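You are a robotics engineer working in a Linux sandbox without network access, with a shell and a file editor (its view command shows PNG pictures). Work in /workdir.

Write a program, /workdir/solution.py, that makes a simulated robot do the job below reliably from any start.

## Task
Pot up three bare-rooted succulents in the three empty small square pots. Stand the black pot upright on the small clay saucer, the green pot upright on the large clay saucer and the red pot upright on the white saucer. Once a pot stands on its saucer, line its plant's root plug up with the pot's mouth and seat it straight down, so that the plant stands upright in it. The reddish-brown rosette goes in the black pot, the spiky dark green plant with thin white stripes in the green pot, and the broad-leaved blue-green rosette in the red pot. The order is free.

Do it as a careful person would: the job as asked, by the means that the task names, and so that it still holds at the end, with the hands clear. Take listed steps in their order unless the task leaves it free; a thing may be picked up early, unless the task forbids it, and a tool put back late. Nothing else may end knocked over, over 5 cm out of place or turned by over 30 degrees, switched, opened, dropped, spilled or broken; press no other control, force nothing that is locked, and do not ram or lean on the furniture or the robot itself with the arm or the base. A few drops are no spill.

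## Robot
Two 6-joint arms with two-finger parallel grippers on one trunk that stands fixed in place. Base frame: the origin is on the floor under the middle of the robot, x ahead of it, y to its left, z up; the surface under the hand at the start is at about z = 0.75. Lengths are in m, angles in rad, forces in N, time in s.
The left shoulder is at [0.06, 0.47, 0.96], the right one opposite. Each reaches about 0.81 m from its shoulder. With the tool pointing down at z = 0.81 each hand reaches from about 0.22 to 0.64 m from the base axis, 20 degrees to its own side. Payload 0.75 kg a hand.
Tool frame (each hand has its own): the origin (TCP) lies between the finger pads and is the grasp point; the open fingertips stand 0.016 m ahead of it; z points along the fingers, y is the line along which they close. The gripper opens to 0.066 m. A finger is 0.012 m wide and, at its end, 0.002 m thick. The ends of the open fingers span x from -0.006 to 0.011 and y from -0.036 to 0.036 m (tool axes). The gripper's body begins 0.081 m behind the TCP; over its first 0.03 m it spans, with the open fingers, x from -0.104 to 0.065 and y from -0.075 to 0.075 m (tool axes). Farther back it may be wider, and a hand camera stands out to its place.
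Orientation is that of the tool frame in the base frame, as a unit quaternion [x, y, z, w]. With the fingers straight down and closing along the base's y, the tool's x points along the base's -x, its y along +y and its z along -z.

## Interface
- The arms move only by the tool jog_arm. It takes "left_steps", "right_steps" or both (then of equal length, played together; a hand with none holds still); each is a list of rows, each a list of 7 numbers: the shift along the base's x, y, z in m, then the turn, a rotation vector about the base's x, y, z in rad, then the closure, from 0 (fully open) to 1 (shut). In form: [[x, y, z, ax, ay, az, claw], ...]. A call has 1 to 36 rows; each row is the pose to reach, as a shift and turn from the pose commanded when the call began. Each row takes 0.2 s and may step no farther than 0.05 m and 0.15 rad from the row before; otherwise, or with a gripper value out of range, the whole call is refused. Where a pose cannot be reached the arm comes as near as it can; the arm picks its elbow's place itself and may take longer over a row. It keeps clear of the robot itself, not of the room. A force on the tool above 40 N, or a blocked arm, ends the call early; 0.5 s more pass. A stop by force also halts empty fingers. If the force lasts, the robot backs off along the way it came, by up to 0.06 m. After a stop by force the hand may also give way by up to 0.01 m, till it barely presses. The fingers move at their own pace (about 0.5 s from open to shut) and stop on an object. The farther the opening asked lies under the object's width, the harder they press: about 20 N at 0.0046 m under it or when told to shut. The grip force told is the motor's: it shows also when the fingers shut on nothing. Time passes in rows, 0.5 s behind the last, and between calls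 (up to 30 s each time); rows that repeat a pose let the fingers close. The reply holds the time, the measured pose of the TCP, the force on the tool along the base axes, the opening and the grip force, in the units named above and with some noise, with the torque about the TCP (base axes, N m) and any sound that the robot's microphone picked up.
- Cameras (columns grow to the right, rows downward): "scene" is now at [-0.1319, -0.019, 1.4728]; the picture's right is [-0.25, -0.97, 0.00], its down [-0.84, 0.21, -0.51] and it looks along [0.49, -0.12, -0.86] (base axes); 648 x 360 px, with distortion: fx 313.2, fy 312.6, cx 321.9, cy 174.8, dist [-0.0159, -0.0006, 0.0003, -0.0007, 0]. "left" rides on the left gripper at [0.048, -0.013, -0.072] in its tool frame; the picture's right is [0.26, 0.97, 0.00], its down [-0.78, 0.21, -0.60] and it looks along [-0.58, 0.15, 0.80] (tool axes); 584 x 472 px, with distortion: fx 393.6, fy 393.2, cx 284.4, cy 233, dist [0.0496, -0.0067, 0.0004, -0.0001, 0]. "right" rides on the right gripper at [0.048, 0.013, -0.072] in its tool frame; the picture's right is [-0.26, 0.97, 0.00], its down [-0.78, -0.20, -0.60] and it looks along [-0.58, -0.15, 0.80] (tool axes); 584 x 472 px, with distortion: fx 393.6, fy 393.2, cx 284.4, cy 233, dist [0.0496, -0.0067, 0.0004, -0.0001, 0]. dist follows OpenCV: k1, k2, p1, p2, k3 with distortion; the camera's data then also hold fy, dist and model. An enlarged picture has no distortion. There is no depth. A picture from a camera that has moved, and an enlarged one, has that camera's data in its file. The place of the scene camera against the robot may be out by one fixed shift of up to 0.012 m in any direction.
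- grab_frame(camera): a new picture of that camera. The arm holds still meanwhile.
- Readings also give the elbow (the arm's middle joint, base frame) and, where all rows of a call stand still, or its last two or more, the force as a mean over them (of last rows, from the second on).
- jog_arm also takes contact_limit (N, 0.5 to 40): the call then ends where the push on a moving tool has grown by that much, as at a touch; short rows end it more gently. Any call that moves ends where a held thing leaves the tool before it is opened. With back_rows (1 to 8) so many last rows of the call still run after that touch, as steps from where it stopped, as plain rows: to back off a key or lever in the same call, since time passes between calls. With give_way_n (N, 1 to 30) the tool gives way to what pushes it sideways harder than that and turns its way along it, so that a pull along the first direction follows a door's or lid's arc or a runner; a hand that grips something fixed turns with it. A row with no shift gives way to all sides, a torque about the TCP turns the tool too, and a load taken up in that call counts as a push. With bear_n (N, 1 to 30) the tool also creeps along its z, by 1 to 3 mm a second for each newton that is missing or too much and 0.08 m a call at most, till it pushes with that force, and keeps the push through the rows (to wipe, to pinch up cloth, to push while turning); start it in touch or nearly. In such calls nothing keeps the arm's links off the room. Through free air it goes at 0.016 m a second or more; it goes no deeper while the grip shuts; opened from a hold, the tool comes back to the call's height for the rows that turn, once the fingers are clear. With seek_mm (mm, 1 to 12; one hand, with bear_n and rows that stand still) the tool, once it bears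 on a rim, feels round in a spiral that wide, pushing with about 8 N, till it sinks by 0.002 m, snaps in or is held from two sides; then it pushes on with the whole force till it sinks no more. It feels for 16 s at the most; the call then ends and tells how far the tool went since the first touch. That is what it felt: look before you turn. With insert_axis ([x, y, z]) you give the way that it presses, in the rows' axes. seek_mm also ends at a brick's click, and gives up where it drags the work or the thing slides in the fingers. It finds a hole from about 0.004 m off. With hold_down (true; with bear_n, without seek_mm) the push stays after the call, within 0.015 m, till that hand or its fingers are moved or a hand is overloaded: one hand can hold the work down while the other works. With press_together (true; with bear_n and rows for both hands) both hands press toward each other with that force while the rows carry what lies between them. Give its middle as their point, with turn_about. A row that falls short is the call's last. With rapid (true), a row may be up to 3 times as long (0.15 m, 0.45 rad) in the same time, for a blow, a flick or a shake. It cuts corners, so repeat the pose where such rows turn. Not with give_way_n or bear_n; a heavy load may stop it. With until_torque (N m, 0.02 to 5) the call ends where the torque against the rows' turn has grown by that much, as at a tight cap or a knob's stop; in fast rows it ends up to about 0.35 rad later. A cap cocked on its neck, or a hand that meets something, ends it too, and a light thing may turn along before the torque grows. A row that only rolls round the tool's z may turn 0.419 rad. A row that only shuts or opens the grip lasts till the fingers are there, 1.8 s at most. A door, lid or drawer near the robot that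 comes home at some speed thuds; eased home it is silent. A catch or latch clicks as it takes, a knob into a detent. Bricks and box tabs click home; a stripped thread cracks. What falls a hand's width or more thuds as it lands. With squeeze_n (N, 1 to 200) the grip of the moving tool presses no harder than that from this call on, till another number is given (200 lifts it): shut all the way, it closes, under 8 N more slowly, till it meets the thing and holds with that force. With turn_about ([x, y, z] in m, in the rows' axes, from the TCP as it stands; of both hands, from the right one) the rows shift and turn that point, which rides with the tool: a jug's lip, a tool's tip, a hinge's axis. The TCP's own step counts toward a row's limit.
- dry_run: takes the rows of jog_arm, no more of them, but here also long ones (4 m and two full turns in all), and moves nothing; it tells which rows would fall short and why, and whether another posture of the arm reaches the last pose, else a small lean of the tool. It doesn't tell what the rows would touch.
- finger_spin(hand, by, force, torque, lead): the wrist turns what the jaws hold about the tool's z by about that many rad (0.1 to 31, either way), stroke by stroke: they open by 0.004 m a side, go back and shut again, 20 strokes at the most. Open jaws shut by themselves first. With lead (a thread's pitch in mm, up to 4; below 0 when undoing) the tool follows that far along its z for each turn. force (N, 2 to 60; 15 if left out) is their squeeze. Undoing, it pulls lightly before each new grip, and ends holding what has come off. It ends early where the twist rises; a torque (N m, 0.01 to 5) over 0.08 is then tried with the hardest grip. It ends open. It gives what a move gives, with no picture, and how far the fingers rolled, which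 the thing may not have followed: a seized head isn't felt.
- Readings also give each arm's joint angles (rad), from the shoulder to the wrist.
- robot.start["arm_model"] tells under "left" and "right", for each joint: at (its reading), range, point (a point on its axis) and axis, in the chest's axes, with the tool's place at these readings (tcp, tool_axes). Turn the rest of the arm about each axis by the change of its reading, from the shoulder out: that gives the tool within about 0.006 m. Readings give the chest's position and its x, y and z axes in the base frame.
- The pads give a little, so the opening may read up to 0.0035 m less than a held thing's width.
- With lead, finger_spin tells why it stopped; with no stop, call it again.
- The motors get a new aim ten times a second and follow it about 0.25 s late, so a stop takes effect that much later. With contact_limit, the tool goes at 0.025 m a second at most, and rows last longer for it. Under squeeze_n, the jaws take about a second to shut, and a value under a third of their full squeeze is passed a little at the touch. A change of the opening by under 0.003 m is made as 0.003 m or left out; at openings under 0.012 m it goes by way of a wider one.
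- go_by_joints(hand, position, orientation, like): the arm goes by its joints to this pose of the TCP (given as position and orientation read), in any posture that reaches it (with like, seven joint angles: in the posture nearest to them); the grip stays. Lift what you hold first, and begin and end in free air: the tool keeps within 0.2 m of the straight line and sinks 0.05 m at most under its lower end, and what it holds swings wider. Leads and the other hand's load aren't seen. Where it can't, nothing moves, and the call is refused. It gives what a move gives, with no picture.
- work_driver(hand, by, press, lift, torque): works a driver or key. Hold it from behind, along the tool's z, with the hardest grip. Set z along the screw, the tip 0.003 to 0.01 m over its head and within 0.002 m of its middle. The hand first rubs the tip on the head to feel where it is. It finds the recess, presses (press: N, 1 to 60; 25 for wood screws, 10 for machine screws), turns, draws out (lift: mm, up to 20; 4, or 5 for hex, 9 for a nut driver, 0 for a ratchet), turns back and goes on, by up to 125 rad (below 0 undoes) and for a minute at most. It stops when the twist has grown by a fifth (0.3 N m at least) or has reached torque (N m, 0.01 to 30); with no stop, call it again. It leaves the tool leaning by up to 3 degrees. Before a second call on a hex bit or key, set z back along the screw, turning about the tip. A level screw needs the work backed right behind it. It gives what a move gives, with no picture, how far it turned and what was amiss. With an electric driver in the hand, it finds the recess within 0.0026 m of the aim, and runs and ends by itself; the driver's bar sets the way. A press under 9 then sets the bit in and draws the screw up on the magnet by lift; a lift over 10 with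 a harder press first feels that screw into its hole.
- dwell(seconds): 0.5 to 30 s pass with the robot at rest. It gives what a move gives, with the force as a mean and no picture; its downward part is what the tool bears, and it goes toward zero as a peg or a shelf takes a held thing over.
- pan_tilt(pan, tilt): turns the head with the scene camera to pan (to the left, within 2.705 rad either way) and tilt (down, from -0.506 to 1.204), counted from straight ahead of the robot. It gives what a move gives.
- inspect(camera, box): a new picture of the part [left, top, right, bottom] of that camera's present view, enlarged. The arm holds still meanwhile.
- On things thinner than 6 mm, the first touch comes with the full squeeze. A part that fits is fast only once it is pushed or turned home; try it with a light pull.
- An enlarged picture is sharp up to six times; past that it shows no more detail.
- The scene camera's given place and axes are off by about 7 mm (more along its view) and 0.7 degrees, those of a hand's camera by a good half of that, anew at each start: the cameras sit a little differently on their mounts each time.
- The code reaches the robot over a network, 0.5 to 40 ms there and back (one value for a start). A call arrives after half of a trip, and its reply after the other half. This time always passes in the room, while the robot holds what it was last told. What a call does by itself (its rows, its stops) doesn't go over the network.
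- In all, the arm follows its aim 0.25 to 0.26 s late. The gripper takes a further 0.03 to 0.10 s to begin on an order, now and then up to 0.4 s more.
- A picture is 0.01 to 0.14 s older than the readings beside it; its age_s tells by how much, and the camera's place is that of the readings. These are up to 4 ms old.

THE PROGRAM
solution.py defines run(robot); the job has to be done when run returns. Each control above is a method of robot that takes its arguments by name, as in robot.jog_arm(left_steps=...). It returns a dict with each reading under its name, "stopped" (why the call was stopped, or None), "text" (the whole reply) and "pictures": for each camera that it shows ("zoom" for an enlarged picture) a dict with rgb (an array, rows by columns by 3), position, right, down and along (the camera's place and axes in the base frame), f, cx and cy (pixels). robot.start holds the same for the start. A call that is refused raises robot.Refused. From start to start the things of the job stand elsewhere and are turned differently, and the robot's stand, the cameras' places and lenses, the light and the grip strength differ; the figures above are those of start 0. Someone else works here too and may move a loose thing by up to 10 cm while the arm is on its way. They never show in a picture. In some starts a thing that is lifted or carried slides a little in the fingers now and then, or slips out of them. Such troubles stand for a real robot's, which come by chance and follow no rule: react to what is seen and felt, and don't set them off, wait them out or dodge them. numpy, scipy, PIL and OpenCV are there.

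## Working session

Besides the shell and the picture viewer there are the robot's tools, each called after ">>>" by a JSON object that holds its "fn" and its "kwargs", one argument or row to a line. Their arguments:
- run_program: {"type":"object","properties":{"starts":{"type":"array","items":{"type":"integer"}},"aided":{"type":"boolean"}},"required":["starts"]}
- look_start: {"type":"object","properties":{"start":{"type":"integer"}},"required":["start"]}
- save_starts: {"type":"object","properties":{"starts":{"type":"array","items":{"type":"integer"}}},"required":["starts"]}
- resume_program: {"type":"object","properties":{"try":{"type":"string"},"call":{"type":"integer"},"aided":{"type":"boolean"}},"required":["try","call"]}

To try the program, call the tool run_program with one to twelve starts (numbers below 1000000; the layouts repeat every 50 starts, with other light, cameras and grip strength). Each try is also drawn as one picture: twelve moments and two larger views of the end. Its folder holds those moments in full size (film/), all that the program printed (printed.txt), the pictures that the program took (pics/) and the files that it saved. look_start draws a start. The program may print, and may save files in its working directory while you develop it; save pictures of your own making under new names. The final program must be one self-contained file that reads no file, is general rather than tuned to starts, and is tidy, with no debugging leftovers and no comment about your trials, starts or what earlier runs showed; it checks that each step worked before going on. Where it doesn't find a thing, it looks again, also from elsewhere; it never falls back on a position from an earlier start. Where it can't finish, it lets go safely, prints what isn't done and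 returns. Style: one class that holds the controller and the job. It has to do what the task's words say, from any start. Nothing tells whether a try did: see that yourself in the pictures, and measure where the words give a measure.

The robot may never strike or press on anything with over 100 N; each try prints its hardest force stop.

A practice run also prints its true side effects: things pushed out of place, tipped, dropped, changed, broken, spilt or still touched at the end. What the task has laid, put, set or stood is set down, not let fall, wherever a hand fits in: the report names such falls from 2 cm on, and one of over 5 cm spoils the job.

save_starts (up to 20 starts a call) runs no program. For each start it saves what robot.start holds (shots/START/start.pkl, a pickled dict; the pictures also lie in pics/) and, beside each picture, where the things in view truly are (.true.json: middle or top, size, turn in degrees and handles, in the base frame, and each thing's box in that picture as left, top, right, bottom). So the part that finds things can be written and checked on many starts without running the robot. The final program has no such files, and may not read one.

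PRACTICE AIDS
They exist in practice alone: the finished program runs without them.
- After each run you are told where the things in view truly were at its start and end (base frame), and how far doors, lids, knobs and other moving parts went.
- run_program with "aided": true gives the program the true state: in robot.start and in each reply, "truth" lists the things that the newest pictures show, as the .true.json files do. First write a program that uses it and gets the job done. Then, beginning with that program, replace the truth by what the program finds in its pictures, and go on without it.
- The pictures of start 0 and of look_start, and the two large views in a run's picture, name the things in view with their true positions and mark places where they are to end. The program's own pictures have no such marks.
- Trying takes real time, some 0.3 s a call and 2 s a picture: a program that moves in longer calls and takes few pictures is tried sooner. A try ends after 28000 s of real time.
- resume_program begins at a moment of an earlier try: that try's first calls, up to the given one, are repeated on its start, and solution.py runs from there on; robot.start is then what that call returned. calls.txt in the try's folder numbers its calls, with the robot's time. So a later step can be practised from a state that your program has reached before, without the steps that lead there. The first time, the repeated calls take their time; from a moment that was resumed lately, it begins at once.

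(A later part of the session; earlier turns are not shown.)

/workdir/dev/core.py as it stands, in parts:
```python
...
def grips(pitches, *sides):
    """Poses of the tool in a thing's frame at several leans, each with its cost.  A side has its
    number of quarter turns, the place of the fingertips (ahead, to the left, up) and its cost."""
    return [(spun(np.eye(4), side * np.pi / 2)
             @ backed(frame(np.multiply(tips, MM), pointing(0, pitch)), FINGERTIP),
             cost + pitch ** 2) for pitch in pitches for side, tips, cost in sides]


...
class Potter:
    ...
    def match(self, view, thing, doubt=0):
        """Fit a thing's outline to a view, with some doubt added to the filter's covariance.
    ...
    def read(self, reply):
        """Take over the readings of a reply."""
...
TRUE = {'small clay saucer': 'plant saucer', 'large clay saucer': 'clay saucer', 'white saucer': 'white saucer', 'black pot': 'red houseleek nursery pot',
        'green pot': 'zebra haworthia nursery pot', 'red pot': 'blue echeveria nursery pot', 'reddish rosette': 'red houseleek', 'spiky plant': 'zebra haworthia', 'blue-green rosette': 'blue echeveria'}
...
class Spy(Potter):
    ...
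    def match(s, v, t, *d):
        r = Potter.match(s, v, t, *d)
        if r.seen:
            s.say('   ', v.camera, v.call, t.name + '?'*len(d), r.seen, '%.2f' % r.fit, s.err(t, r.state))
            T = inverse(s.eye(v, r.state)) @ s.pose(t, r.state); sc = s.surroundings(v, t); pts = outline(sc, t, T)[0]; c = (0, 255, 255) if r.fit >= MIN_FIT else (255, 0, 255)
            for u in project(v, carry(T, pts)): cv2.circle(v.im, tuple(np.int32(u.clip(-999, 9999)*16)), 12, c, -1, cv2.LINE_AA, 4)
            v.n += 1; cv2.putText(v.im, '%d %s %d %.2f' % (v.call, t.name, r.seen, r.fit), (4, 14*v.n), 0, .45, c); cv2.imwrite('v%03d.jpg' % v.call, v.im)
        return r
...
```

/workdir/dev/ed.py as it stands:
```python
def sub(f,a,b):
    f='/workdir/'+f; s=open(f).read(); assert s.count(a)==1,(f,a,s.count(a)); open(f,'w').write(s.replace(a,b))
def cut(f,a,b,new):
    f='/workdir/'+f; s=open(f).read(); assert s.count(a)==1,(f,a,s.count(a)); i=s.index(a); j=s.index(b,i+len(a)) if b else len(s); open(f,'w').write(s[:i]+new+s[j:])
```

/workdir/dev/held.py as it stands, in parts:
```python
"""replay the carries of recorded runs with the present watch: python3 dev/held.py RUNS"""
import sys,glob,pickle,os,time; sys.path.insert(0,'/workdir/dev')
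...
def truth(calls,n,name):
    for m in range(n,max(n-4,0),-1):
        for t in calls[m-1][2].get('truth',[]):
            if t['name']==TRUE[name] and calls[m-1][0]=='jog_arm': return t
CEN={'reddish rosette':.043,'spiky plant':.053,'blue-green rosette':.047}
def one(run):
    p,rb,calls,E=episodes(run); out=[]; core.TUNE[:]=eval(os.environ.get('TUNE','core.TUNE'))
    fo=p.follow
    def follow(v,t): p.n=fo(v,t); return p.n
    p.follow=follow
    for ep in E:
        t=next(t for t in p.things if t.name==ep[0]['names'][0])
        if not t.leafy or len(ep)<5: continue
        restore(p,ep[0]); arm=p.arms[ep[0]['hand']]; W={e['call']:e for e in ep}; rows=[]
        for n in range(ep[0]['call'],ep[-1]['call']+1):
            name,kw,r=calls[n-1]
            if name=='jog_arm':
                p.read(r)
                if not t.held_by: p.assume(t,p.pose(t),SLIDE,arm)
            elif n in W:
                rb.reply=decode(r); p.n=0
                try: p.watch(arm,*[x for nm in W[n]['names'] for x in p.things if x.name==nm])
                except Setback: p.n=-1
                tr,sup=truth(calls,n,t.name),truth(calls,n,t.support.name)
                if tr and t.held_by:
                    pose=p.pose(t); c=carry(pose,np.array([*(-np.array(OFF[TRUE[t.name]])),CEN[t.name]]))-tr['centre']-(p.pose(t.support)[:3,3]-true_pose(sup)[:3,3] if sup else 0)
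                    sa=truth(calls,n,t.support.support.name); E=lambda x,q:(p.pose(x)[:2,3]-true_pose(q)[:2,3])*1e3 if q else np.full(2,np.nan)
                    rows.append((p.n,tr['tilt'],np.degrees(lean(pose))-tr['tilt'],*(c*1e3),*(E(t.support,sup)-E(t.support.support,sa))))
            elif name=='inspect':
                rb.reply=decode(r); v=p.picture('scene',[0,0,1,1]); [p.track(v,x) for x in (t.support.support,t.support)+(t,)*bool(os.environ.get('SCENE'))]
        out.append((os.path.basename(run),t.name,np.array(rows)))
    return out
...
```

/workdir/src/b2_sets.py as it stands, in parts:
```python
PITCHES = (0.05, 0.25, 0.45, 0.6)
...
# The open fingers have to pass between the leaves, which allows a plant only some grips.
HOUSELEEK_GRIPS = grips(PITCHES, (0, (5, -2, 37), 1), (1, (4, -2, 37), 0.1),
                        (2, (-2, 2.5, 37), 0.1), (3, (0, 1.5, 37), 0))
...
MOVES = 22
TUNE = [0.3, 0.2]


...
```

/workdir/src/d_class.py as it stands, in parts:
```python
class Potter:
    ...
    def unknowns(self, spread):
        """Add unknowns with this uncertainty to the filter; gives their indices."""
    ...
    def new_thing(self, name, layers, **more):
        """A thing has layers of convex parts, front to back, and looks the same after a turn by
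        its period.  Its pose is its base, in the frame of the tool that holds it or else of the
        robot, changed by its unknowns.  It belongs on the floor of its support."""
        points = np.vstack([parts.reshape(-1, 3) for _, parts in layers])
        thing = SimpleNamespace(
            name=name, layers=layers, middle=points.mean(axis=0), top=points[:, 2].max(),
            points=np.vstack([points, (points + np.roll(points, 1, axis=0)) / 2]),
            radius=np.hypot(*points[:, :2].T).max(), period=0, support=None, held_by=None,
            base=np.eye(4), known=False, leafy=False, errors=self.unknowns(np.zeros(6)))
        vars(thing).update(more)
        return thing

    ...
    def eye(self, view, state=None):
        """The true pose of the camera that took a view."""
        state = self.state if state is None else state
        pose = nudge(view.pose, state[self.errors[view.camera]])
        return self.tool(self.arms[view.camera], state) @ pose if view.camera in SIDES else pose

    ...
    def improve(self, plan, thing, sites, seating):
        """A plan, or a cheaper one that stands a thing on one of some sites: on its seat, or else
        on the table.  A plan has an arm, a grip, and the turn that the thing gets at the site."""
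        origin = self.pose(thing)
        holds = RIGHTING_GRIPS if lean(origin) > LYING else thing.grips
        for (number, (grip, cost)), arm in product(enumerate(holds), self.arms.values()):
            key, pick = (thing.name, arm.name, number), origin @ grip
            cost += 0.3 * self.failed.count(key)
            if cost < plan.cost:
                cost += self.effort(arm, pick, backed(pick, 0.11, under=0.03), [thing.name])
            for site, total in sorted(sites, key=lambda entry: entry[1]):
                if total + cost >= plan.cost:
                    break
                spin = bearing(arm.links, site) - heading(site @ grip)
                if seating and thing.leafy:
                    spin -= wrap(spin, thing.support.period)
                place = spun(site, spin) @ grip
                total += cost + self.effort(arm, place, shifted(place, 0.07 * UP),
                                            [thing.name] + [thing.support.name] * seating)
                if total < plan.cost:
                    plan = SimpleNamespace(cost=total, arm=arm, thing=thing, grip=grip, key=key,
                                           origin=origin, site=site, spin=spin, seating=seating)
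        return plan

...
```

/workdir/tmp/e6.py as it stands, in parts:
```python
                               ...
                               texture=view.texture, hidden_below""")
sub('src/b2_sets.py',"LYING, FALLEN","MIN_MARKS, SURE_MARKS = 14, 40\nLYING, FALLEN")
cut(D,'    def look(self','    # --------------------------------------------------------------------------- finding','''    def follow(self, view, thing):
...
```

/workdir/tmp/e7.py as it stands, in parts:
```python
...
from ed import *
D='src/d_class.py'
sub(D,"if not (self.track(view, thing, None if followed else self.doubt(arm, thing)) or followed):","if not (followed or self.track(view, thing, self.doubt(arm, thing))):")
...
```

```bash
cd /workdir && export OMP_NUM_THREADS=1 && cat > tmp/e40.py <<'E'
import sys; sys.path.insert(0,'dev')
from ed import *
cut('src/b2_sets.py','HOUSELEEK_GRIPS = ','RIGHTING_GRIPS','''HOUSELEEK_GRIPS = grips(PITCHES, (0, (2, -2.5, 40), 0.5), (1, (-2, -2, 40), 0.1),
                        (2, (-2, 2, 40), 0.1), (3, (0, 2, 40), 0))
HAWORTHIA_GRIPS = grips((0.45, 0.6, 0.75), (0, (-1, -4, 38), 1.5), (1, (-4, 0, 39), 0),
                        (2, (-1, 4, 38), 1.5), (3, (-3, 0, 39), 0))
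ECHEVERIA_GRIPS = grips(PITCHES, (0, (0, -4.5, 41), 0), (2, (-2, 3, 41), 0.2))
''')
sub('src/b2_sets.py','TUNE = [0.3, 0.2]\n','')
sub('src/d_class.py','base=np.eye(4), known=False, leafy=False, errors=self.unknowns(np.zeros(6)))','base=np.eye(4), known=False, leafy=False, marks=None, errors=self.unknowns(np.zeros(6)))')
sub('dev/held.py',"; core.TUNE[:]=eval(os.environ.get('TUNE','core.TUNE'))","")
sub('dev/held.py',"if t['name']==TRUE[name] and","if t['name']==TRUE[name] and 'centre' in t and")
E
cat dev/ed.py; python3 tmp/e40.py; grep -n "GRIPS = " -A1 src/b2_sets.py; python3 dev/mk.py dev/x4.py; time python3 dev/held.py '028*' '019*'
```

```text
def sub(f,a,b):
    f='/workdir/'+f; s=open(f).read(); assert s.count(a)==1,(f,a,s.count(a)); open(f,'w').write(s.replace(a,b))
def cut(f,a,b,new):
    f='/workdir/'+f; s=open(f).read(); assert s.count(a)==1,(f,a,s.count(a)); i=s.index(a); j=s.index(b,i+len(a)) if b else len(s); open(f,'w').write(s[:i]+new+s[j:])
2:POT_GRIPS = grips(PITCHES, *[(side, (0, 0, 40), 0) for side in range(4)])
3-# The open fingers have to pass between the leaves, which allows a plant only some grips.
4:HOUSELEEK_GRIPS = grips(PITCHES, (0, (2, -2.5, 40), 0.5), (1, (-2, -2, 40), 0.1),
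5-                        (2, (-2, 2, 40), 0.1), (3, (0, 2, 40), 0))
6:HAWORTHIA_GRIPS = grips((0.45, 0.6, 0.75), (0, (-1, -4, 38), 1.5), (1, (-4, 0, 39), 0),
7-                        (2, (-1, 4, 38), 1.5), (3, (-3, 0, 39), 0))
8:ECHEVERIA_GRIPS = grips(PITCHES, (0, (0, -4.5, 41), 0), (2, (-2, 3, 41), 0.2))
9:RIGHTING_GRIPS = grips((0.7, 0.85, 1.05), *[(side, (0, 0, 30), 0) for side in range(4)])
10-# Each thing: its name, its tint, its hue, and its shape and floor or its leaves and grips.  The hue
019 t56 blue | 162 t0 +1 (-1 1 -1) p(1 0) | 66 t2 -1 (1 -1 -1) p(1 -0) | 153 t2 -1 (-2 -1 -2) p(4 1) | 192 t1 -1 (-3 -2 -0) p(4 0) | 196 t2 -1 (-5 -2 -1) p(6 1)
019 t57 redd | 202 t0 +0 (2 4 -2) p(-1 0) | 137 t3 -1 (2 -2 -3) p(-1 0) | 232 t1 -0 (3 -1 -3) p(-1 1) | 242 t0 +1 (3 0 -3) p(-1 0) | 249 t1 +0 (2 0 -3) p(-1 0)
019 t58 spik | 126 t0 +0 (-2 -1 0) p(2 1) | 64 t2 -0 (2 1 -1) p(2 0) | 149 t2 +0 (3 1 -2) p(2 0) | 146 t2 -1 (3 1 -2) p(2 1) | 166 t1 -0 (2 1 -2) p(2 1)
019 t59 blue | 141 t0 +1 (1 0 -2) p(-1 -0) | 113 t2 -1 (1 -1 -3) p(0 -0) | 154 t2 -0 (-2 -1 -2) p(3 0) | 159 t1 -1 (-4 -1 -2) p(4 -0) | 154 t1 -0 (-5 -0 -2) p(6 0)
019 t60 blue | 131 t0 +0 (-2 1 -1) p(1 -1) | 73 t3 -1 (-0 1 -2) p(0 -1) | 174 t2 -2 (-3 -1 -2) p(4 1) | 206 t0 +1 (-3 -0 -2) p(4 0) | 191 t1 +1 (-4 -2 -2) p(6 1)
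028 101 spik | 159 t0 +1 (0 0 0) p(1 -0) | 114 t2 -0 (2 -2 -0) p(1 -1) | 162 t2 +0 (3 -2 -0) p(1 -0) | 172 t1 +0 (2 -2 -1) p(1 -0) | 167 t1 -0 (1 -1 -0) p(2 -1)
028 104 redd | 192 t0 +1 (-0 2 -0) p(1 -0) | 190 t3 -1 (-0 -2 -4) p(1 0) | 247 t3 -1 (-3 1 -3) p(3 -2) | 250 t3 -1 (-3 2 -3) p(4 -2) | 250 t3 -1 (-4 2 -3) p(5 -3)
028 127 blue | 31 t9 -2 (4 4 4) p(0 -0) | 78 t9 -3 (4 0 2) p(-0 -1) | 158 t7 -0 (4 -1 1) p(0 -0) | 200 t7 -0 (4 -1 1) p(0 -0) | 199 t7 -0 (2 2 1) p(2 -3)
028 129 blue | 19 t9 -2 (3 2 -1) p(1 -1) | 96 t5 +3 (6 -1 -2) p(0 -0) | 142 t1 +8 (5 -0 -2) p(1 -0) | 157 t1 +8 (5 -0 -2) p(1 -1) | 156 t1 +7 (5 -1 -3) p(1 -1)
reddish rosette [ 0.1 -0.  -0.6  0.9  0.1] [1.2 1.  2.6 0.9 0.6]
spiky plant [ 0.5  0.3 -0.6  1.1 -0.1] [1.1 0.8 0.7 0.7 0.4]
blue-green rosette [-0.  -0.1 -1.5  1.8 -0.2] [2.1 0.8 0.9 1.2 0.4]
63 tilt/xy/z p50,90,max [[0.7, 1.7, 7.6], [1.2, 3.1, 5.0], [1.1, 2.4, 9.4]]
real	4m5.124s
user	7m6.507s
sys	0m22.062s
```

```bash
cd /workdir && export OMP_NUM_THREADS=1 && python3 - <<'E'
import sys; sys.path.insert(0,'dev')
from ed import *
sub('dev/held.py',"for nm in W[n]['names'] for x","for nm in W[n]['names'][:1 if len(rows)>=int(os.environ.get('K',9)) else 9] for x")
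E
time K=2 python3 dev/held.py '028*' '019*'
```

```text
019 t58 spik | 126 t0 +0 (-2 -1 0) p(2 1) | 64 t2 -0 (2 1 -1) p(2 0) | 149 t2 +0 (3 1 -2) p(2 0) | 146 t2 -1 (3 1 -2) p(2 0) | 166 t1 -0 (2 1 -2) p(2 0)
028 127 blue | 31 t9 -2 (4 4 4) p(0 -0) | 78 t9 -3 (4 0 2) p(-0 -1) | 158 t7 -0 (4 -1 1) p(0 -0) | 200 t7 -0 (4 -1 1) p(0 -0) | 199 t7 -0 (2 2 1) p(2 -3)
028 129 blue | 19 t9 -2 (3 2 -1) p(1 -1) | 96 t5 +3 (6 -1 -2) p(0 -0) | 142 t1 +8 (5 -0 -2) p(1 -0) | 157 t1 +8 (5 -0 -2) p(1 -0) | 156 t1 +7 (6 -1 -3) p(1 -0)
reddish rosette [ 0.3  0.1 -0.6  0.8 -0. ] [1.2 1.  2.6 0.8 0.5]
spiky plant [ 0.5  0.3 -0.5  1.  -0.1] [1.1 0.8 0.8 0.8 0.3]
blue-green rosette [ 0.6  0.1 -1.5  1.  -0.4] [1.5 0.7 0.9 0.5 0.3]
63 tilt/xy/z p50,90,max [[0.7, 1.7, 7.6], [1.1, 2.4, 5.2], [1.2, 2.4, 9.5]]
real	4m5.252s
user	7m30.883s
sys	0m7.451s
```

```bash
cd /workdir && grep -n "SURVEY\|FOUND\|PICK\|PLACE\|BACKOUT" runs/027_start108/log.txt | cut -c1-330; cat runs/027_start108/printed.txt; cat dev/replay.py
```

```text
1:0 SURVEY
26:15 FOUND white saucer[-2.1 -10.2 -0.0|0|t0/0] large clay saucer[-0.3 -9.4 -0.0|0|t0/0] small clay saucer[2.0 -8.0 0.0|0|t0/0] red pot[-2.8 -9.9 0.1|-1|t0/0] green pot[-0.1 -9.2 0.0|0|t0/0] black pot[1.2 -8.0 0.0|-0|t0/0] blue-green rosette[-1.8 -9.5 -0.1|0|t0/0] spiky plant[0.2 -8.5 -0.1|1|t0/0] reddish rosette[2.8 -6.5 -0.0|
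27:15 PICK black pot left cost 0.14 side 3 pitch 0.05 rel yaw -53 {'name': 'red houseleek nursery pot', 'centre': [0.353, 0.151, 0.779], 'size': [0.051, 0.051, 0.058], 'yaw': -101.0, 'tilt': 0, 'foot_top_z': [0.75, 0.808], 'call': 14}
56:28 PLACE black pot left cost 0.14 side 3 pitch 0.05 rel yaw -54 {'name': 'red houseleek nursery pot', 'centre': [0.355, 0.152, 0.794], 'size': [0.051, 0.051, 0.058], 'yaw': -102.0, 'tilt': 0, 'foot_top_z': [0.764, 0.823], 'call': 27}
83:43 PLACED black pot left cost 0.14 side 3 pitch 0.05 rel yaw -1 {'name': 'red houseleek nursery pot', 'centre': [0.487, 0.248, 0.787], 'size': [0.051, 0.051, 0.058], 'yaw': -29.0, 'tilt': 0, 'foot_top_z': [0.758, 0.816], 'call': 42}
84:43 SURVEY
97:47 FOUND white saucer[-1.8 -4.1 -0.0|0|t0/0] large clay saucer[-1.0 -3.4 -0.0|0|t0/0] small clay saucer[-0.1 -2.0 0.4|0|t1/0] red pot[-2.2 -4.5 0.1|-0|t0/0] green pot[-0.6 -3.8 0.0|0|t0/0] black pot[1.0 -2.0 0.1|-0|t1/0] blue-green rosette[-1.8 -4.2 -0.1|0|t0/0] spiky plant[-0.4 -3.1 -0.6|0|t0/0] reddish rosette[0.8 -1.1 -0.0
98:47 PICK red pot right cost 0.24 side 0 pitch 0.05 rel yaw -6 {'name': 'blue echeveria nursery pot', 'centre': [0.379, -0.39, 0.779], 'size': [0.051, 0.051, 0.058], 'yaw': -82.0, 'tilt': 0, 'foot_top_z': [0.75, 0.808], 'call': 46}
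125:59 PLACE red pot right cost 0.24 side 0 pitch 0.05 rel yaw -4 {'name': 'blue echeveria nursery pot', 'centre': [0.379, -0.391, 0.795], 'size': [0.051, 0.051, 0.058], 'yaw': -82.0, 'tilt': 0, 'foot_top_z': [0.766, 0.824], 'call': 58}
149:71 PLACED red pot right cost 0.24 side 0 pitch 0.05 rel yaw 0 {'name': 'blue echeveria nursery pot', 'centre': [0.559, -0.307, 0.783], 'size': [0.051, 0.051, 0.058], 'yaw': -73.0, 'tilt': 0, 'foot_top_z': [0.754, 0.812], 'call': 70}
150:71 SURVEY
165:77 FOUND white saucer[1.6 -4.0 -0.1|0|t0/0] large clay saucer[0.6 -3.3 -0.0|0|t0/0] small clay saucer[0.2 -2.2 0.4|0|t1/0] red pot[2.2 -4.0 -0.3|-0|t1/0] green pot[1.5 -4.5 0.0|1|t0/0] black pot[1.2 -2.1 0.1|0|t1/0] blue-green rosette[0.9 -5.1 -0.0|1|t0/0] spiky plant[1.0 -3.9 -0.5|1|t0/0] reddish rosette[0.8 -1.9 -0.0|-0|t0
166:77 PICK blue-green rosette right cost 0.28 side 0 pitch 0.25 rel yaw -84 {'name': 'blue echeveria', 'centre': [0.353, -0.211, 0.797], 'size': [0.07, 0.056, 0.094], 'yaw': -43.0, 'tilt': 0, 'foot_top_z': [0.75, 0.844], 'call': 76}
171:79 BACKOUT blue-green rosette right cost 0.28 side 0 pitch 0.25 rel yaw -84 {'name': 'blue echeveria', 'centre': [0.422, -0.19, 0.797], 'size': [0.07, 0.056, 0.094], 'yaw': -54.0, 'tilt': 0, 'foot_top_z': [0.75, 0.844], 'call': 78}
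174:81 SURVEY
191:87 FOUND white saucer[1.6 -4.1 -0.1|0|t0/0] large clay saucer[0.6 -3.3 -0.0|0|t0/0] small clay saucer[0.2 -2.2 0.4|0|t1/0] red pot[2.2 -3.9 -0.2|-0|t1/0] green pot[1.6 -4.5 0.0|1|t0/0] black pot[1.2 -2.1 0.1|0|t1/0] blue-green rosette[0.8 -4.5 -0.0|-0|t0/0] spiky plant[1.1 -3.8 -0.5|1|t0/0] reddish rosette[0.9 -1.9 -0.0|-0|t
192:87 PICK reddish rosette left cost 0.30 side 1 pitch 0.05 rel yaw -26 {'name': 'red houseleek', 'centre': [0.354, 0.306, 0.793], 'size': [0.052, 0.055, 0.086], 'yaw': -145.0, 'tilt': 0, 'foot_top_z': [0.75, 0.836], 'call': 86}
227:102 PLACE reddish rosette left cost 0.30 side 1 pitch 0.05 rel yaw -27 {'name': 'red houseleek', 'centre': [0.354, 0.306, 0.81], 'size': [0.052, 0.055, 0.086], 'yaw': -147.0, 'tilt': 1, 'foot_top_z': [0.766, 0.853], 'call': 101}
266:121 PLACED reddish rosette left cost 0.30 side 1 pitch 0.05 rel yaw -1 {'name': 'red houseleek', 'centre': [0.483, 0.245, 0.804], 'size': [0.052, 0.055, 0.086], 'yaw': -119.0, 'tilt': 0, 'foot_top_z': [0.761, 0.847], 'call': 120}
267:121 SURVEY
280:125 FOUND white saucer[1.3 -3.3 -0.1|0|t0/0] large clay saucer[0.4 -2.3 -0.0|0|t0/0] small clay saucer[1.0 -1.0 -0.8|0|t1/0] red pot[1.9 -3.1 -0.2|-0|t1/0] green pot[1.3 -3.3 0.0|1|t0/0] black pot[2.2 -0.2 -1.6|-0|t1/0] blue-green rosette[0.4 -3.4 -0.0|-0|t0/0] spiky plant[0.9 -2.7 -0.5|1|t0/0] reddish rosette[2.5 -0.7 -1.1|
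281:125 PICK blue-green rosette right cost 0.30 side 0 pitch 0.05 rel yaw -92 {'name': 'blue echeveria', 'centre': [0.422, -0.19, 0.797], 'size': [0.07, 0.056, 0.094], 'yaw': -54.0, 'tilt': 0, 'foot_top_z': [0.75, 0.844], 'call': 124}
311:138 PLACE blue-green rosette right cost 0.30 side 0 pitch 0.05 rel yaw -95 {'name': 'blue echeveria', 'centre': [0.417, -0.192, 0.815], 'size': [0.07, 0.056, 0.094], 'yaw': -60.0, 'tilt': 7, 'foot_top_z': [0.765, 0.866], 'call': 137}
349:156 PLACED blue-green rosette right cost 0.30 side 0 pitch 0.05 rel yaw -1 {'name': 'blue echeveria', 'centre': [0.565, -0.332, 0.887], 'size': [0.07, 0.056, 0.094], 'yaw': 26.0, 'tilt': 8, 'foot_top_z': [0.834, 0.94], 'call': 155}
350:156 SURVEY
407:172 FOUND white saucer[1.3 -3.3 -0.0|0|t0/0] large clay saucer[0.6 -2.3 -0.0|0|t0/0] small clay saucer[1.1 -1.0 -0.7|0|t1/0] red pot[178.9 753.3 -178.3|-12|t70/15] green pot[1.5 -3.4 0.1|1|t0/0] black pot[2.3 -0.2 -1.6|-0|t1/0] blue-green rosette[156.6 503.2 -185.8|-146|t85/17] spiky plant[1.1 -2.7 -0.5|1|t0/0] reddish roset
408:172 PICK green pot right cost 1.11 side 1 pitch 0.60 rel yaw 84 {'name': 'zebra haworthia nursery pot', 'centre': [0.375, -0.089, 0.779], 'size': [0.051, 0.051, 0.058], 'yaw': 133.0, 'tilt': 0, 'foot_top_z': [0.75, 0.808], 'call': 171}
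443:186 PLACE green pot right cost 1.11 side 1 pitch 0.60 rel yaw 86 {'name': 'zebra haworthia nursery pot', 'centre': [0.378, -0.087, 0.795], 'size': [0.051, 0.051, 0.058], 'yaw': 133.0, 'tilt': 0, 'foot_top_z': [0.766, 0.824], 'call': 185}
474:204 PLACED green pot right cost 1.11 side 1 pitch 0.60 rel yaw 0 {'name': 'zebra haworthia nursery pot', 'centre': [0.535, -0.013, 0.787], 'size': [0.051, 0.051, 0.058], 'yaw': 43.0, 'tilt': 0, 'foot_top_z': [0.758, 0.816], 'call': 203}
475:204 SURVEY
499:215 FOUND white saucer[1.1 -3.1 -0.1|0|t0/0] large clay saucer[-0.1 -2.1 0.6|0|t1/0] small clay saucer[1.6 -0.9 -0.7|0|t1/0] red pot[0.6 -3.3 0.1|-0|t0/0] green pot[2.1 -2.2 -0.5|-0|t1/0] black pot[1.9 -0.4 -0.4|-0|t1/0] blue-green rosette[0.9 -2.8 0.1|1|t0/0] spiky plant[1.3 -2.3 -0.5|1|t0/0] reddish rosette[2.9 -0.7 -1.1|0
500:215 PICK spiky plant right cost 1.49 side 1 pitch 0.60 rel yaw 62 {'name': 'zebra haworthia', 'centre': [0.375, 0.05, 0.803], 'size': [0.063, 0.061, 0.106], 'yaw': 30.0, 'tilt': 0, 'foot_top_z': [0.75, 0.856], 'call': 214}
506:218 BACKOUT spiky plant right cost 1.49 side 1 pitch 0.60 rel yaw 62 {'name': 'zebra haworthia', 'centre': [0.375, 0.05, 0.803], 'size': [0.063, 0.061, 0.106], 'yaw': 30.0, 'tilt': 0, 'foot_top_z': [0.75, 0.856], 'call': 217}
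509:220 SURVEY
522:225 FOUND white saucer[1.1 -3.0 -0.1|0|t0/0] large clay saucer[-0.2 -2.1 0.7|0|t1/0] small clay saucer[1.5 -0.8 -0.7|0|t1/0] red pot[0.6 -3.2 0.1|-0|t0/0] green pot[1.9 -2.1 -0.5|-0|t1/0] black pot[1.8 -0.4 -0.4|-0|t1/0] blue-green rosette[0.8 -2.7 0.1|1|t0/0] spiky plant[2.4 -3.0 -0.8|0|t1/0] reddish rosette[2.8 -0.6 -1.1|0
523:225 PICK spiky plant right cost 1.77 side 1 pitch 0.60 rel yaw 62 {'name': 'zebra haworthia', 'centre': [0.375, 0.05, 0.803], 'size': [0.063, 0.061, 0.106], 'yaw': 30.0, 'tilt': 0, 'foot_top_z': [0.75, 0.856], 'call': 224}
552:243 PLACE spiky plant right cost 1.77 side 1 pitch 0.60 rel yaw 63 {'name': 'zebra haworthia', 'centre': [0.377, 0.05, 0.82], 'size': [0.063, 0.061, 0.106], 'yaw': 30.0, 'tilt': 1, 'foot_top_z': [0.766, 0.873], 'call': 242}
594:264 PLACED spiky plant right cost 1.77 side 1 pitch 0.60 rel yaw -1 {'name': 'zebra haworthia', 'centre': [0.535, -0.015, 0.814], 'size': [0.063, 0.061, 0.106], 'yaw': -50.0, 'tilt': 0, 'foot_top_z': [0.761, 0.867], 'call': 263}
595:264 SURVEY
608:268 FOUND white saucer[1.3 -3.1 -0.1|0|t0/0] large clay saucer[-0.4 -2.3 1.2|0|t1/0] small clay saucer[1.7 -0.9 -0.7|0|t1/0] red pot[0.9 -3.3 0.1|-0|t0/0] green pot[2.8 -2.8 -1.4|0|t1/0] black pot[2.0 -0.5 -0.3|-0|t1/0] blue-green rosette[1.2 -2.8 0.1|1|t0/0] spiky plant[3.1 -2.5 -2.0|-1|t1/0] reddish rosette[2.6 -0.8 -0.4|0
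609:268 PICK red pot right cost 2.47 side 3 pitch 0.25 rel yaw -103 {'name': 'blue echeveria nursery pot', 'centre': [0.408, -0.226, 0.779], 'size': [0.051, 0.051, 0.058], 'yaw': 22.0, 'tilt': 0, 'foot_top_z': [0.75, 0.808], 'call': 267}
644:283 PLACE red pot right cost 2.47 side 3 pitch 0.25 rel yaw -105 {'name': 'blue echeveria nursery pot', 'centre': [0.411, -0.224, 0.796], 'size': [0.051, 0.051, 0.058], 'yaw': 21.0, 'tilt': 5, 'foot_top_z': [0.765, 0.828], 'call': 282}
670:297 PLACED red pot right cost 2.47 side 3 pitch 0.25 rel yaw -0 {'name': 'blue echeveria nursery pot', 'centre': [0.559, -0.305, 0.783], 'size': [0.051, 0.051, 0.058], 'yaw': 107.0, 'tilt': 0, 'foot_top_z': [0.754, 0.812], 'call': 296}
671:297 SURVEY
712:313 FOUND white saucer[2.1 -3.2 0.1|0|t0/0] large clay saucer[-0.1 -2.3 1.2|0|t1/0] small clay saucer[1.8 -0.9 -0.7|0|t1/0] red pot[2.2 -3.0 -0.7|1|t1/0] green pot[3.1 -2.8 -1.4|0|t1/0] black pot[2.1 -0.5 -0.4|-0|t1/0] blue-green rosette[-312.6 589.4 14.3|-111|t82/0] spiky plant[3.3 -2.4 -2.0|-1|t1/0] reddish rosette[2.9 -0.
713:313 PICK blue-green rosette left cost 5.69 side 2 pitch 0.70 rel yaw -49 {'name': 'blue echeveria', 'centre': [0.555, -0.3, 0.804], 'size': [0.07, 0.056, 0.094], 'yaw': -162.0, 'tilt': 0, 'foot_top_z': [0.757, 0.851], 'call': 312}
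718:316 BACKOUT blue-green rosette left cost 5.69 side 2 pitch 0.70 rel yaw -49 {'name': 'blue echeveria', 'centre': [0.555, -0.3, 0.804], 'size': [0.07, 0.056, 0.094], 'yaw': -162.0, 'tilt': 0, 'foot_top_z': [0.757, 0.851], 'call': 315}
721:318 SURVEY
760:332 FOUND white saucer[2.1 -3.2 0.1|0|t0/0] large clay saucer[-0.1 -2.3 1.2|0|t1/0] small clay saucer[1.8 -0.9 -0.7|0|t1/0] red pot[2.2 -3.0 -0.6|1|t1/0] green pot[3.1 -2.8 -1.4|0|t1/0] black pot[2.1 -0.5 -0.4|-0|t1/0] blue-green rosette[-311.6 593.7 24.7|74|t85/0] spiky plant[3.3 -2.4 -1.9|-1|t1/0] reddish rosette[2.9 -0.8 
761:332 PICK blue-green rosette left cost 6.49 side 0 pitch 0.70 rel yaw -44 {'name': 'blue echeveria', 'centre': [0.555, -0.3, 0.804], 'size': [0.07, 0.056, 0.094], 'yaw': -162.0, 'tilt': 0, 'foot_top_z': [0.757, 0.851], 'call': 331}
766:335 BACKOUT blue-green rosette left cost 6.49 side 0 pitch 0.70 rel yaw -44 {'name': 'blue echeveria', 'centre': [0.555, -0.3, 0.804], 'size': [0.07, 0.056, 0.094], 'yaw': -162.0, 'tilt': 0, 'foot_top_z': [0.757, 0.851], 'call': 334}
769:337 SURVEY
824:358 FOUND white saucer[2.1 -3.2 0.1|0|t0/0] large clay saucer[-0.1 -2.3 1.2|0|t1/0] small clay saucer[1.8 -0.9 -0.7|0|t1/0] red pot[2.2 -3.0 -0.6|1|t1/0] green pot[3.1 -2.8 -1.4|0|t1/0] black pot[2.1 -0.5 -0.4|-0|t1/0] blue-green rosette[-1.6 -5.9 -0.6|-3|t0/0] spiky plant[3.3 -2.4 -1.9|-1|t1/0] reddish rosette[2.9 -0.8 -0.7
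Setback: the blue-green rosette is not where it should be
Setback: the spiky plant is not where it should be
Setback: the blue-green rosette is not where it should be
Setback: the blue-green rosette is not where it should be
"""python3 dev/replay.py RUN first last squeeze : writes solution.py that repeats these calls"""
import sys,glob,pickle
run=glob.glob('/workdir/runs/'+sys.argv[1])[0]; a,b=int(sys.argv[2]),int(sys.argv[3]); sq=float(sys.argv[4])
st,calls=pickle.load(open(run+'/tap.pkl','rb'))
L=[]
for n in range(a,b+1):
    name,kw,r=calls[n-1]; kw=dict(kw)
    if 'squeeze_n' in kw: kw['squeeze_n']=sq
    L.append((n,name,kw))
open('/workdir/solution.py','w').write('import numpy as np\nL=%r\n'%L+'''
def run(robot):
    for n,name,kw in L:
        r=getattr(robot,name)(**kw)
        if name!='jog_arm': continue
        h='left' if 'left_steps' in kw else 'right'
        out='%d w%.1f f%.1f %s'%(n,r[h+'_gripper_width']*1e3,r[h+'_finger_force'],(r['stopped'] or '')[:60])
        for t in r.get('truth', []):
            if t['name'] in NAMES: out += ' | %s y%.0f t%.0f f%.0f' % (np.round(np.array(t['centre'])*1e3), t['yaw'], t['tilt'], t['foot_top_z'][0]*1e3)
        print(out)
NAMES='''+repr(sys.argv[5:] or ['blue echeveria'])+'\n')
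```

```bash
cd /workdir && for r in 027_start101 027_start104 027_start108 027_start122 027_start127 027_start129 028_start129; do echo $r; grep -E "\|t(6|7|8|9|10|11)[0-9]/" runs/$r/log.txt | grep -v FOUND | awk '{n=NF; f=0; for(i=1;i<=NF;i++) if ($i ~ /^0\.[0-9][0-9]$/) {f=$i; break}; if (f>=0.45) print}' | cut -c1-110 | sed 's/  */ /g' | awk '!s[$3$4$5]++' | head -14; done
```

```text
027_start101
17 scene 17 black pot 188 0.60 [-9.4 -6.9 26.8|-8|t107/0]
160 scene 160 blue-green rosette 103 0.46 [112.4 501.2 -181.8|-168|t74/20]
170 right 170 red pot 41 0.56 [418.3 437.7 779.5|26|t71/84]
185 right 185 blue-green rosette 44 0.61 [283.1 509.7 786.0|71|t74/81]
205 scene 202 blue-green rosette 50 0.90 [282.0 510.1 788.0|71|t74/81]
214 right 214 red pot 32 0.50 [349.1 431.8 776.4|-21|t86/84]
222 left 222 blue-green rosette 74 0.51 [281.4 510.1 788.5|71|t74/81]
267 right 267 red pot 33 0.48 [347.6 432.6 776.3|-21|t87/84]
301 scene 301 red pot 76 0.48 [348.1 432.3 776.4|-20|t87/84]
356 scene 356 red pot 52 0.50 [347.7 433.6 776.1|-17|t90/84]
359 scene 359 blue-green rosette 23 0.64 [390.1 446.2 786.5|-45|t86/81]
417 right 417 blue-green rosette 28 0.82 [476.5 378.4 795.3|-133|t88/81]
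027_start104
21 scene 21 black pot 188 0.62 [-16.5 -6.8 22.1|-4|t103/0]
284 right 284 green pot 151 0.47 [-52.9 16.2 -131.2|-5|t87/43]
286 right 286 spiky plant 257 0.63 [-17.1 -51.8 34.3|8|t81/84]
027_start108
169 left 169 red pot 56 0.51 [165.7 756.0 -178.8|7|t84/12]
169 left 169 blue-green rosette 40 0.45 [-70.4 732.1 -185.5|-9|t83/15]
171 left 171 blue-green rosette 46 0.48 [156.6 503.2 -185.8|-146|t85/16]
312 left 312 blue-green rosette 47 0.64 [-312.6 589.4 14.3|-111|t82/0]
328 scene 328 blue-green rosette 73 0.50 [88.3 -42.7 13.6|141|t85/0]
331 left 331 blue-green rosette 35 0.62 [-311.6 593.7 24.7|74|t85/0]
347 scene 347 blue-green rosette 79 0.57 [89.9 -43.6 13.4|142|t85/0]
355 right 355 blue-green rosette 48 0.47 [124.7 26.4 15.0|-0|t87/0]
027_start122
68 scene 68 reddish rosette 175 0.54 [-8.8 -2.9 18.8|-13|t99/0]
266 right 266 green pot 125 0.47 [-11.6 -15.4 -130.6|5|t85/39]
316 right 316 spiky plant 26 0.60 [704.0 -90.3 741.9|151|t77/84]
318 right 318 spiky plant 26 0.71 [680.4 -2.7 741.8|168|t77/84]
360 scene 360 blue-green rosette 44 0.45 [130.2 3.8 15.2|154|t82/0]
371 right 371 green pot 67 0.46 [1136.3 625.8 775.3|21|t81/85]
371 right 371 spiky plant 93 0.45 [716.3 1.1 738.1|91|t85/84]
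373 right 373 green pot 51 0.47 [1130.2 499.9 775.1|20|t91/85]
373 right 373 blue-green rosette 33 0.47 [116.4 16.6 15.4|-162|t78/0]
373 right 373 spiky plant 124 0.56 [644.2 288.1 734.2|102|t81/84]
415 scene 415 spiky plant 99 0.45 [723.5 -55.3 736.6|-109|t74/84]
423 right 423 spiky plant 27 0.49 [713.6 -86.3 740.9|-179|t83/84]
425 right 425 green pot 84 0.50 [1146.6 867.9 776.0|20|t60/85]
425 right 425 spiky plant 62 0.48 [711.1 182.5 740.8|26|t70/84]
027_start127
17 scene 17 black pot 188 0.53 [66.2 31.7 21.3|-15|t66/0]
21 scene 21 black pot 188 0.45 [-140.3 -199.5 20.7|43|t67/0]
159 right 159 red pot 67 0.48 [34.3 0.4 25.9|-20|t82/85]
159 right 159 blue-green rosette 260 0.45 [-49.2 -2.1 19.7|-59|t88/88]
189 scene 189 red pot 188 0.49 [-20.1 -2.1 25.3|-1|t86/85]
190 scene 189 blue-green rosette 160 0.75 [-45.8 -2.5 20.2|-54|t87/88]
227 scene 226 red pot 188 0.50 [-20.8 -0.8 25.5|-2|t86/85]
228 scene 226 blue-green rosette 168 0.72 [-46.2 -3.2 20.1|-54|t87/88]
263 scene 263 red pot 188 0.48 [-20.4 -1.1 25.6|-2|t86/85]
264 scene 263 blue-green rosette 157 0.74 [-45.5 -2.3 20.0|-52|t87/88]
267 right 267 blue-green rosette 243 0.56 [-48.7 -1.8 20.8|-54|t88/88]
269 right 269 blue-green rosette 252 0.55 [-49.5 -1.8 22.0|-56|t88/88]
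269 right 269 red pot 75 0.92 [-25.6 -2.4 22.3|-1|t86/85]
269 right 269 red pot? 75 0.93 [-25.7 -2.2 22.2|-1|t86/85]
027_start129
129 right 129 blue-green rosette 57 0.68 [-50.2 428.8 47.2|13|t82/80]
156 right 156 blue-green rosette 47 0.47 [-39.2 430.4 38.5|179|t82/80]
190 scene 190 blue-green rosette 174 0.47 [7.8 522.2 39.3|-94|t77/80]
202 right 202 blue-green rosette 44 0.70 [-43.0 432.7 38.0|175|t83/80]
253 right 253 blue-green rosette 87 0.60 [-31.9 430.1 38.9|-144|t75/80]
312 right 312 blue-green rosette 54 0.67 [-34.5 426.2 38.8|177|t85/80]
351 scene 351 blue-green rosette 50 0.58 [-375.1 450.6 44.4|-119|t95/80]
385 right 385 red pot 31 0.48 [-494.8 311.0 24.0|19|t87/85]
385 right 385 blue-green rosette 57 0.64 [-47.8 427.4 47.1|3|t84/80]
425 scene 425 red pot 48 0.61 [-494.2 309.6 24.8|21|t83/85]
441 right 441 blue-green rosette 50 0.68 [-34.3 428.4 37.9|-164|t80/80]
028_start129
226 scene 226 green pot 50 0.65 [4.8 22.6 18.0|1|t93/85]
233 scene 233 spiky plant 68 0.45 [98.3 -375.1 22.7|-168|t80/81]
235 scene 235 spiky plant 160 0.65 [-29.8 -30.3 22.8|87|t86/81]
```

```bash
cd /workdir && cat > tmp/t31.py <<'E'
import sys,glob,re,collections,numpy as np
D=collections.defaultdict(list); F=collections.defaultdict(list)
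for run in sorted(sum([glob.glob('/workdir/runs/'+a) for a in sys.argv[1:]],[])):
    ins=False; best={}
    try: L=open(run+'/log.txt').read().split('\n')
    except: continue
    for l in L:
        if 'SURVEY' in l: ins=True; best={}; bad={}
        elif 'FOUND' in l:
            ins=False
            for k,v in best.items(): D[k].append((*v,run[-12:]))
            for k,v in bad.items(): F[k].append((*v,run[-12:]))
        elif ins:
            m=re.match(r'(\d+) +scene (\d+) (.*?) (\d+) (\S+) \[(\S+) (\S+) (\S+)\|(\S+)\|t(\d+)/(\d+)',l)
            if not m: continue
            k=m[3]; seen,fit=int(m[4]),float(m[5]); ok=np.hypot(float(m[6]),float(m[7]))<22 and int(m[10])<20 and int(m[11])<10 and abs(float(m[9]))<12
            if int(m[11])>=10: continue
            if ok: best[k]=max(best.get(k,(0,0,0)),(fit,seen,int(m[2])))
            elif fit>=.45: bad[k]=max(bad.get(k,(0,0,0)),(fit,seen,int(m[2]),int(m[10])))
for k in D:
    a=sorted(D[k]); print(k,len(a),'true fit p0,5,50',np.percentile([x[0] for x in a],[0,5,50]),'seen',np.percentile([x[1] for x in a],[0,5,50]),a[:3]); print('     false',sorted(F[k])[::-1][:6])
E
python3 tmp/t31.py '026*' '027*' '028*'
```

```text
white saucer 226 true fit p0,5,50 [0.6  0.65 0.74] seen [176. 191. 215.] [(0.6, 218, 83, '028_start129'), (0.6, 226, 56, '028_start122'), (0.61, 226, 46, '027_start122')]
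     false [(0.95, 195, 5, 0, '027_start112'), (0.69, 189, 268, 0, '027_start105'), (0.69, 189, 166, 0, '027_start105'), (0.69, 189, 134, 0, '027_start105'), (0.68, 189, 231, 0, '027_start105'), (0.68, 189, 200, 0, '027_start105')]
large clay saucer 230 true fit p0,5,50 [0.74 0.88 0.94] seen [128.  162.  195.5] [(0.74, 171, 221, '028_start129'), (0.84, 162, 344, '027_start129'), (0.84, 162, 368, '027_start129')]
     false [(1.0, 203, 6, 0, '027_start112'), (0.94, 205, 134, 0, '027_start105'), (0.94, 205, 100, 0, '027_start105'), (0.94, 205, 65, 0, '027_start105')]
small clay saucer 232 true fit p0,5,50 [0.63   0.8655 0.96  ] seen [55. 90. 97.] [(0.63, 96, 58, '027_start122'), (0.77, 94, 231, '027_start105'), (0.79, 94, 197, '028_start105')]
     false [(0.96, 137, 65, 0, '027_start105'), (0.95, 137, 7, 0, '027_start112')]
red pot 206 true fit p0,5,50 [0.6  0.74 0.92] seen [ 50.   88.5 188. ] [(0.6, 188, 327, '027_start127'), (0.64, 188, 322, '027_start108'), (0.64, 188, 341, '027_start108')]
     false [(1.0, 92, 268, 1, '027_start105'), (1.0, 92, 231, 1, '027_start105'), (1.0, 92, 200, 1, '027_start105'), (1.0, 92, 166, 1, '027_start105'), (0.96, 188, 105, 1, '027_start105'), (0.95, 129, 135, 1, '027_start105')]
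green pot 219 true fit p0,5,50 [0.75  0.769 0.91 ] seen [120.  134.8 188. ] [(0.75, 188, 59, '/026_start54'), (0.75, 188, 104, '/026_start73'), (0.75, 188, 147, '/026_start73')]
     false [(0.97, 148, 269, 1, '027_start105'), (0.94, 188, 9, 0, '027_start112'), (0.88, 192, 65, 0, '027_start105'), (0.81, 192, 100, 0, '027_start105'), (0.74, 192, 134, 0, '027_start105'), (0.51, 188, 12, 0, '027_start105')]
black pot 232 true fit p0,5,50 [0.62 0.68 0.87] seen [ 50.    74.55 188.  ] [(0.62, 188, 16, '027_start105'), (0.63, 188, 14, '028_start105'), (0.64, 188, 10, '027_start101')]
     false [(0.81, 188, 65, 0, '027_start105'), (0.7, 188, 11, 0, '027_start112'), (0.63, 188, 18, 76, '028_start122'), (0.62, 188, 21, 103, '027_start104'), (0.6, 188, 20, 78, '028_start105'), (0.6, 188, 17, 107, '027_start101')]
blue-green rosette 199 true fit p0,5,50 [0.38 0.55 0.76] seen [106.  113.8 180. ] [(0.38, 146, 357, '027_start122'), (0.45, 147, 253, '028_start122'), (0.45, 161, 201, '027_start128')]
     false [(0.86, 245, 12, 0, '028_start117'), (0.86, 241, 12, 0, '027_start117'), (0.84, 201, 27, 0, '027_start118'), (0.83, 241, 15, 0, '/026_start67'), (0.83, 236, 65, 0, '027_start105'), (0.82, 183, 83, 0, '027_start112')]
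spiky plant 218 true fit p0,5,50 [0.52 0.6  0.7 ] seen [168. 184. 281.] [(0.52, 285, 200, '027_start105'), (0.53, 298, 59, '/026_start54'), (0.55, 285, 166, '027_start105')]
     false [(0.9, 299, 13, 0, '027_start112'), (0.83, 217, 270, 1, '027_start105'), (0.8, 268, 17, 0, '/026_start67'), (0.55, 286, 65, 0, '027_start105'), (0.54, 286, 100, 0, '027_start105'), (0.51, 287, 134, 0, '027_start105')]
reddish rosette 220 true fit p0,5,50 [0.53   0.6195 0.82  ] seen [100.   103.95 174.  ] [(0.53, 109, 255, '027_start104'), (0.56, 104, 208, '027_start108'), (0.58, 103, 340, '027_start108')]
     false [(0.81, 181, 15, 0, '027_start112'), (0.78, 168, 22, 0, '/026_start67'), (0.75, 167, 15, 0, '027_start117'), (0.74, 83, 208, 12, '027_start122'), (0.73, 173, 102, 0, '027_start122'), (0.73, 84, 172, 12, '027_start122')]
```

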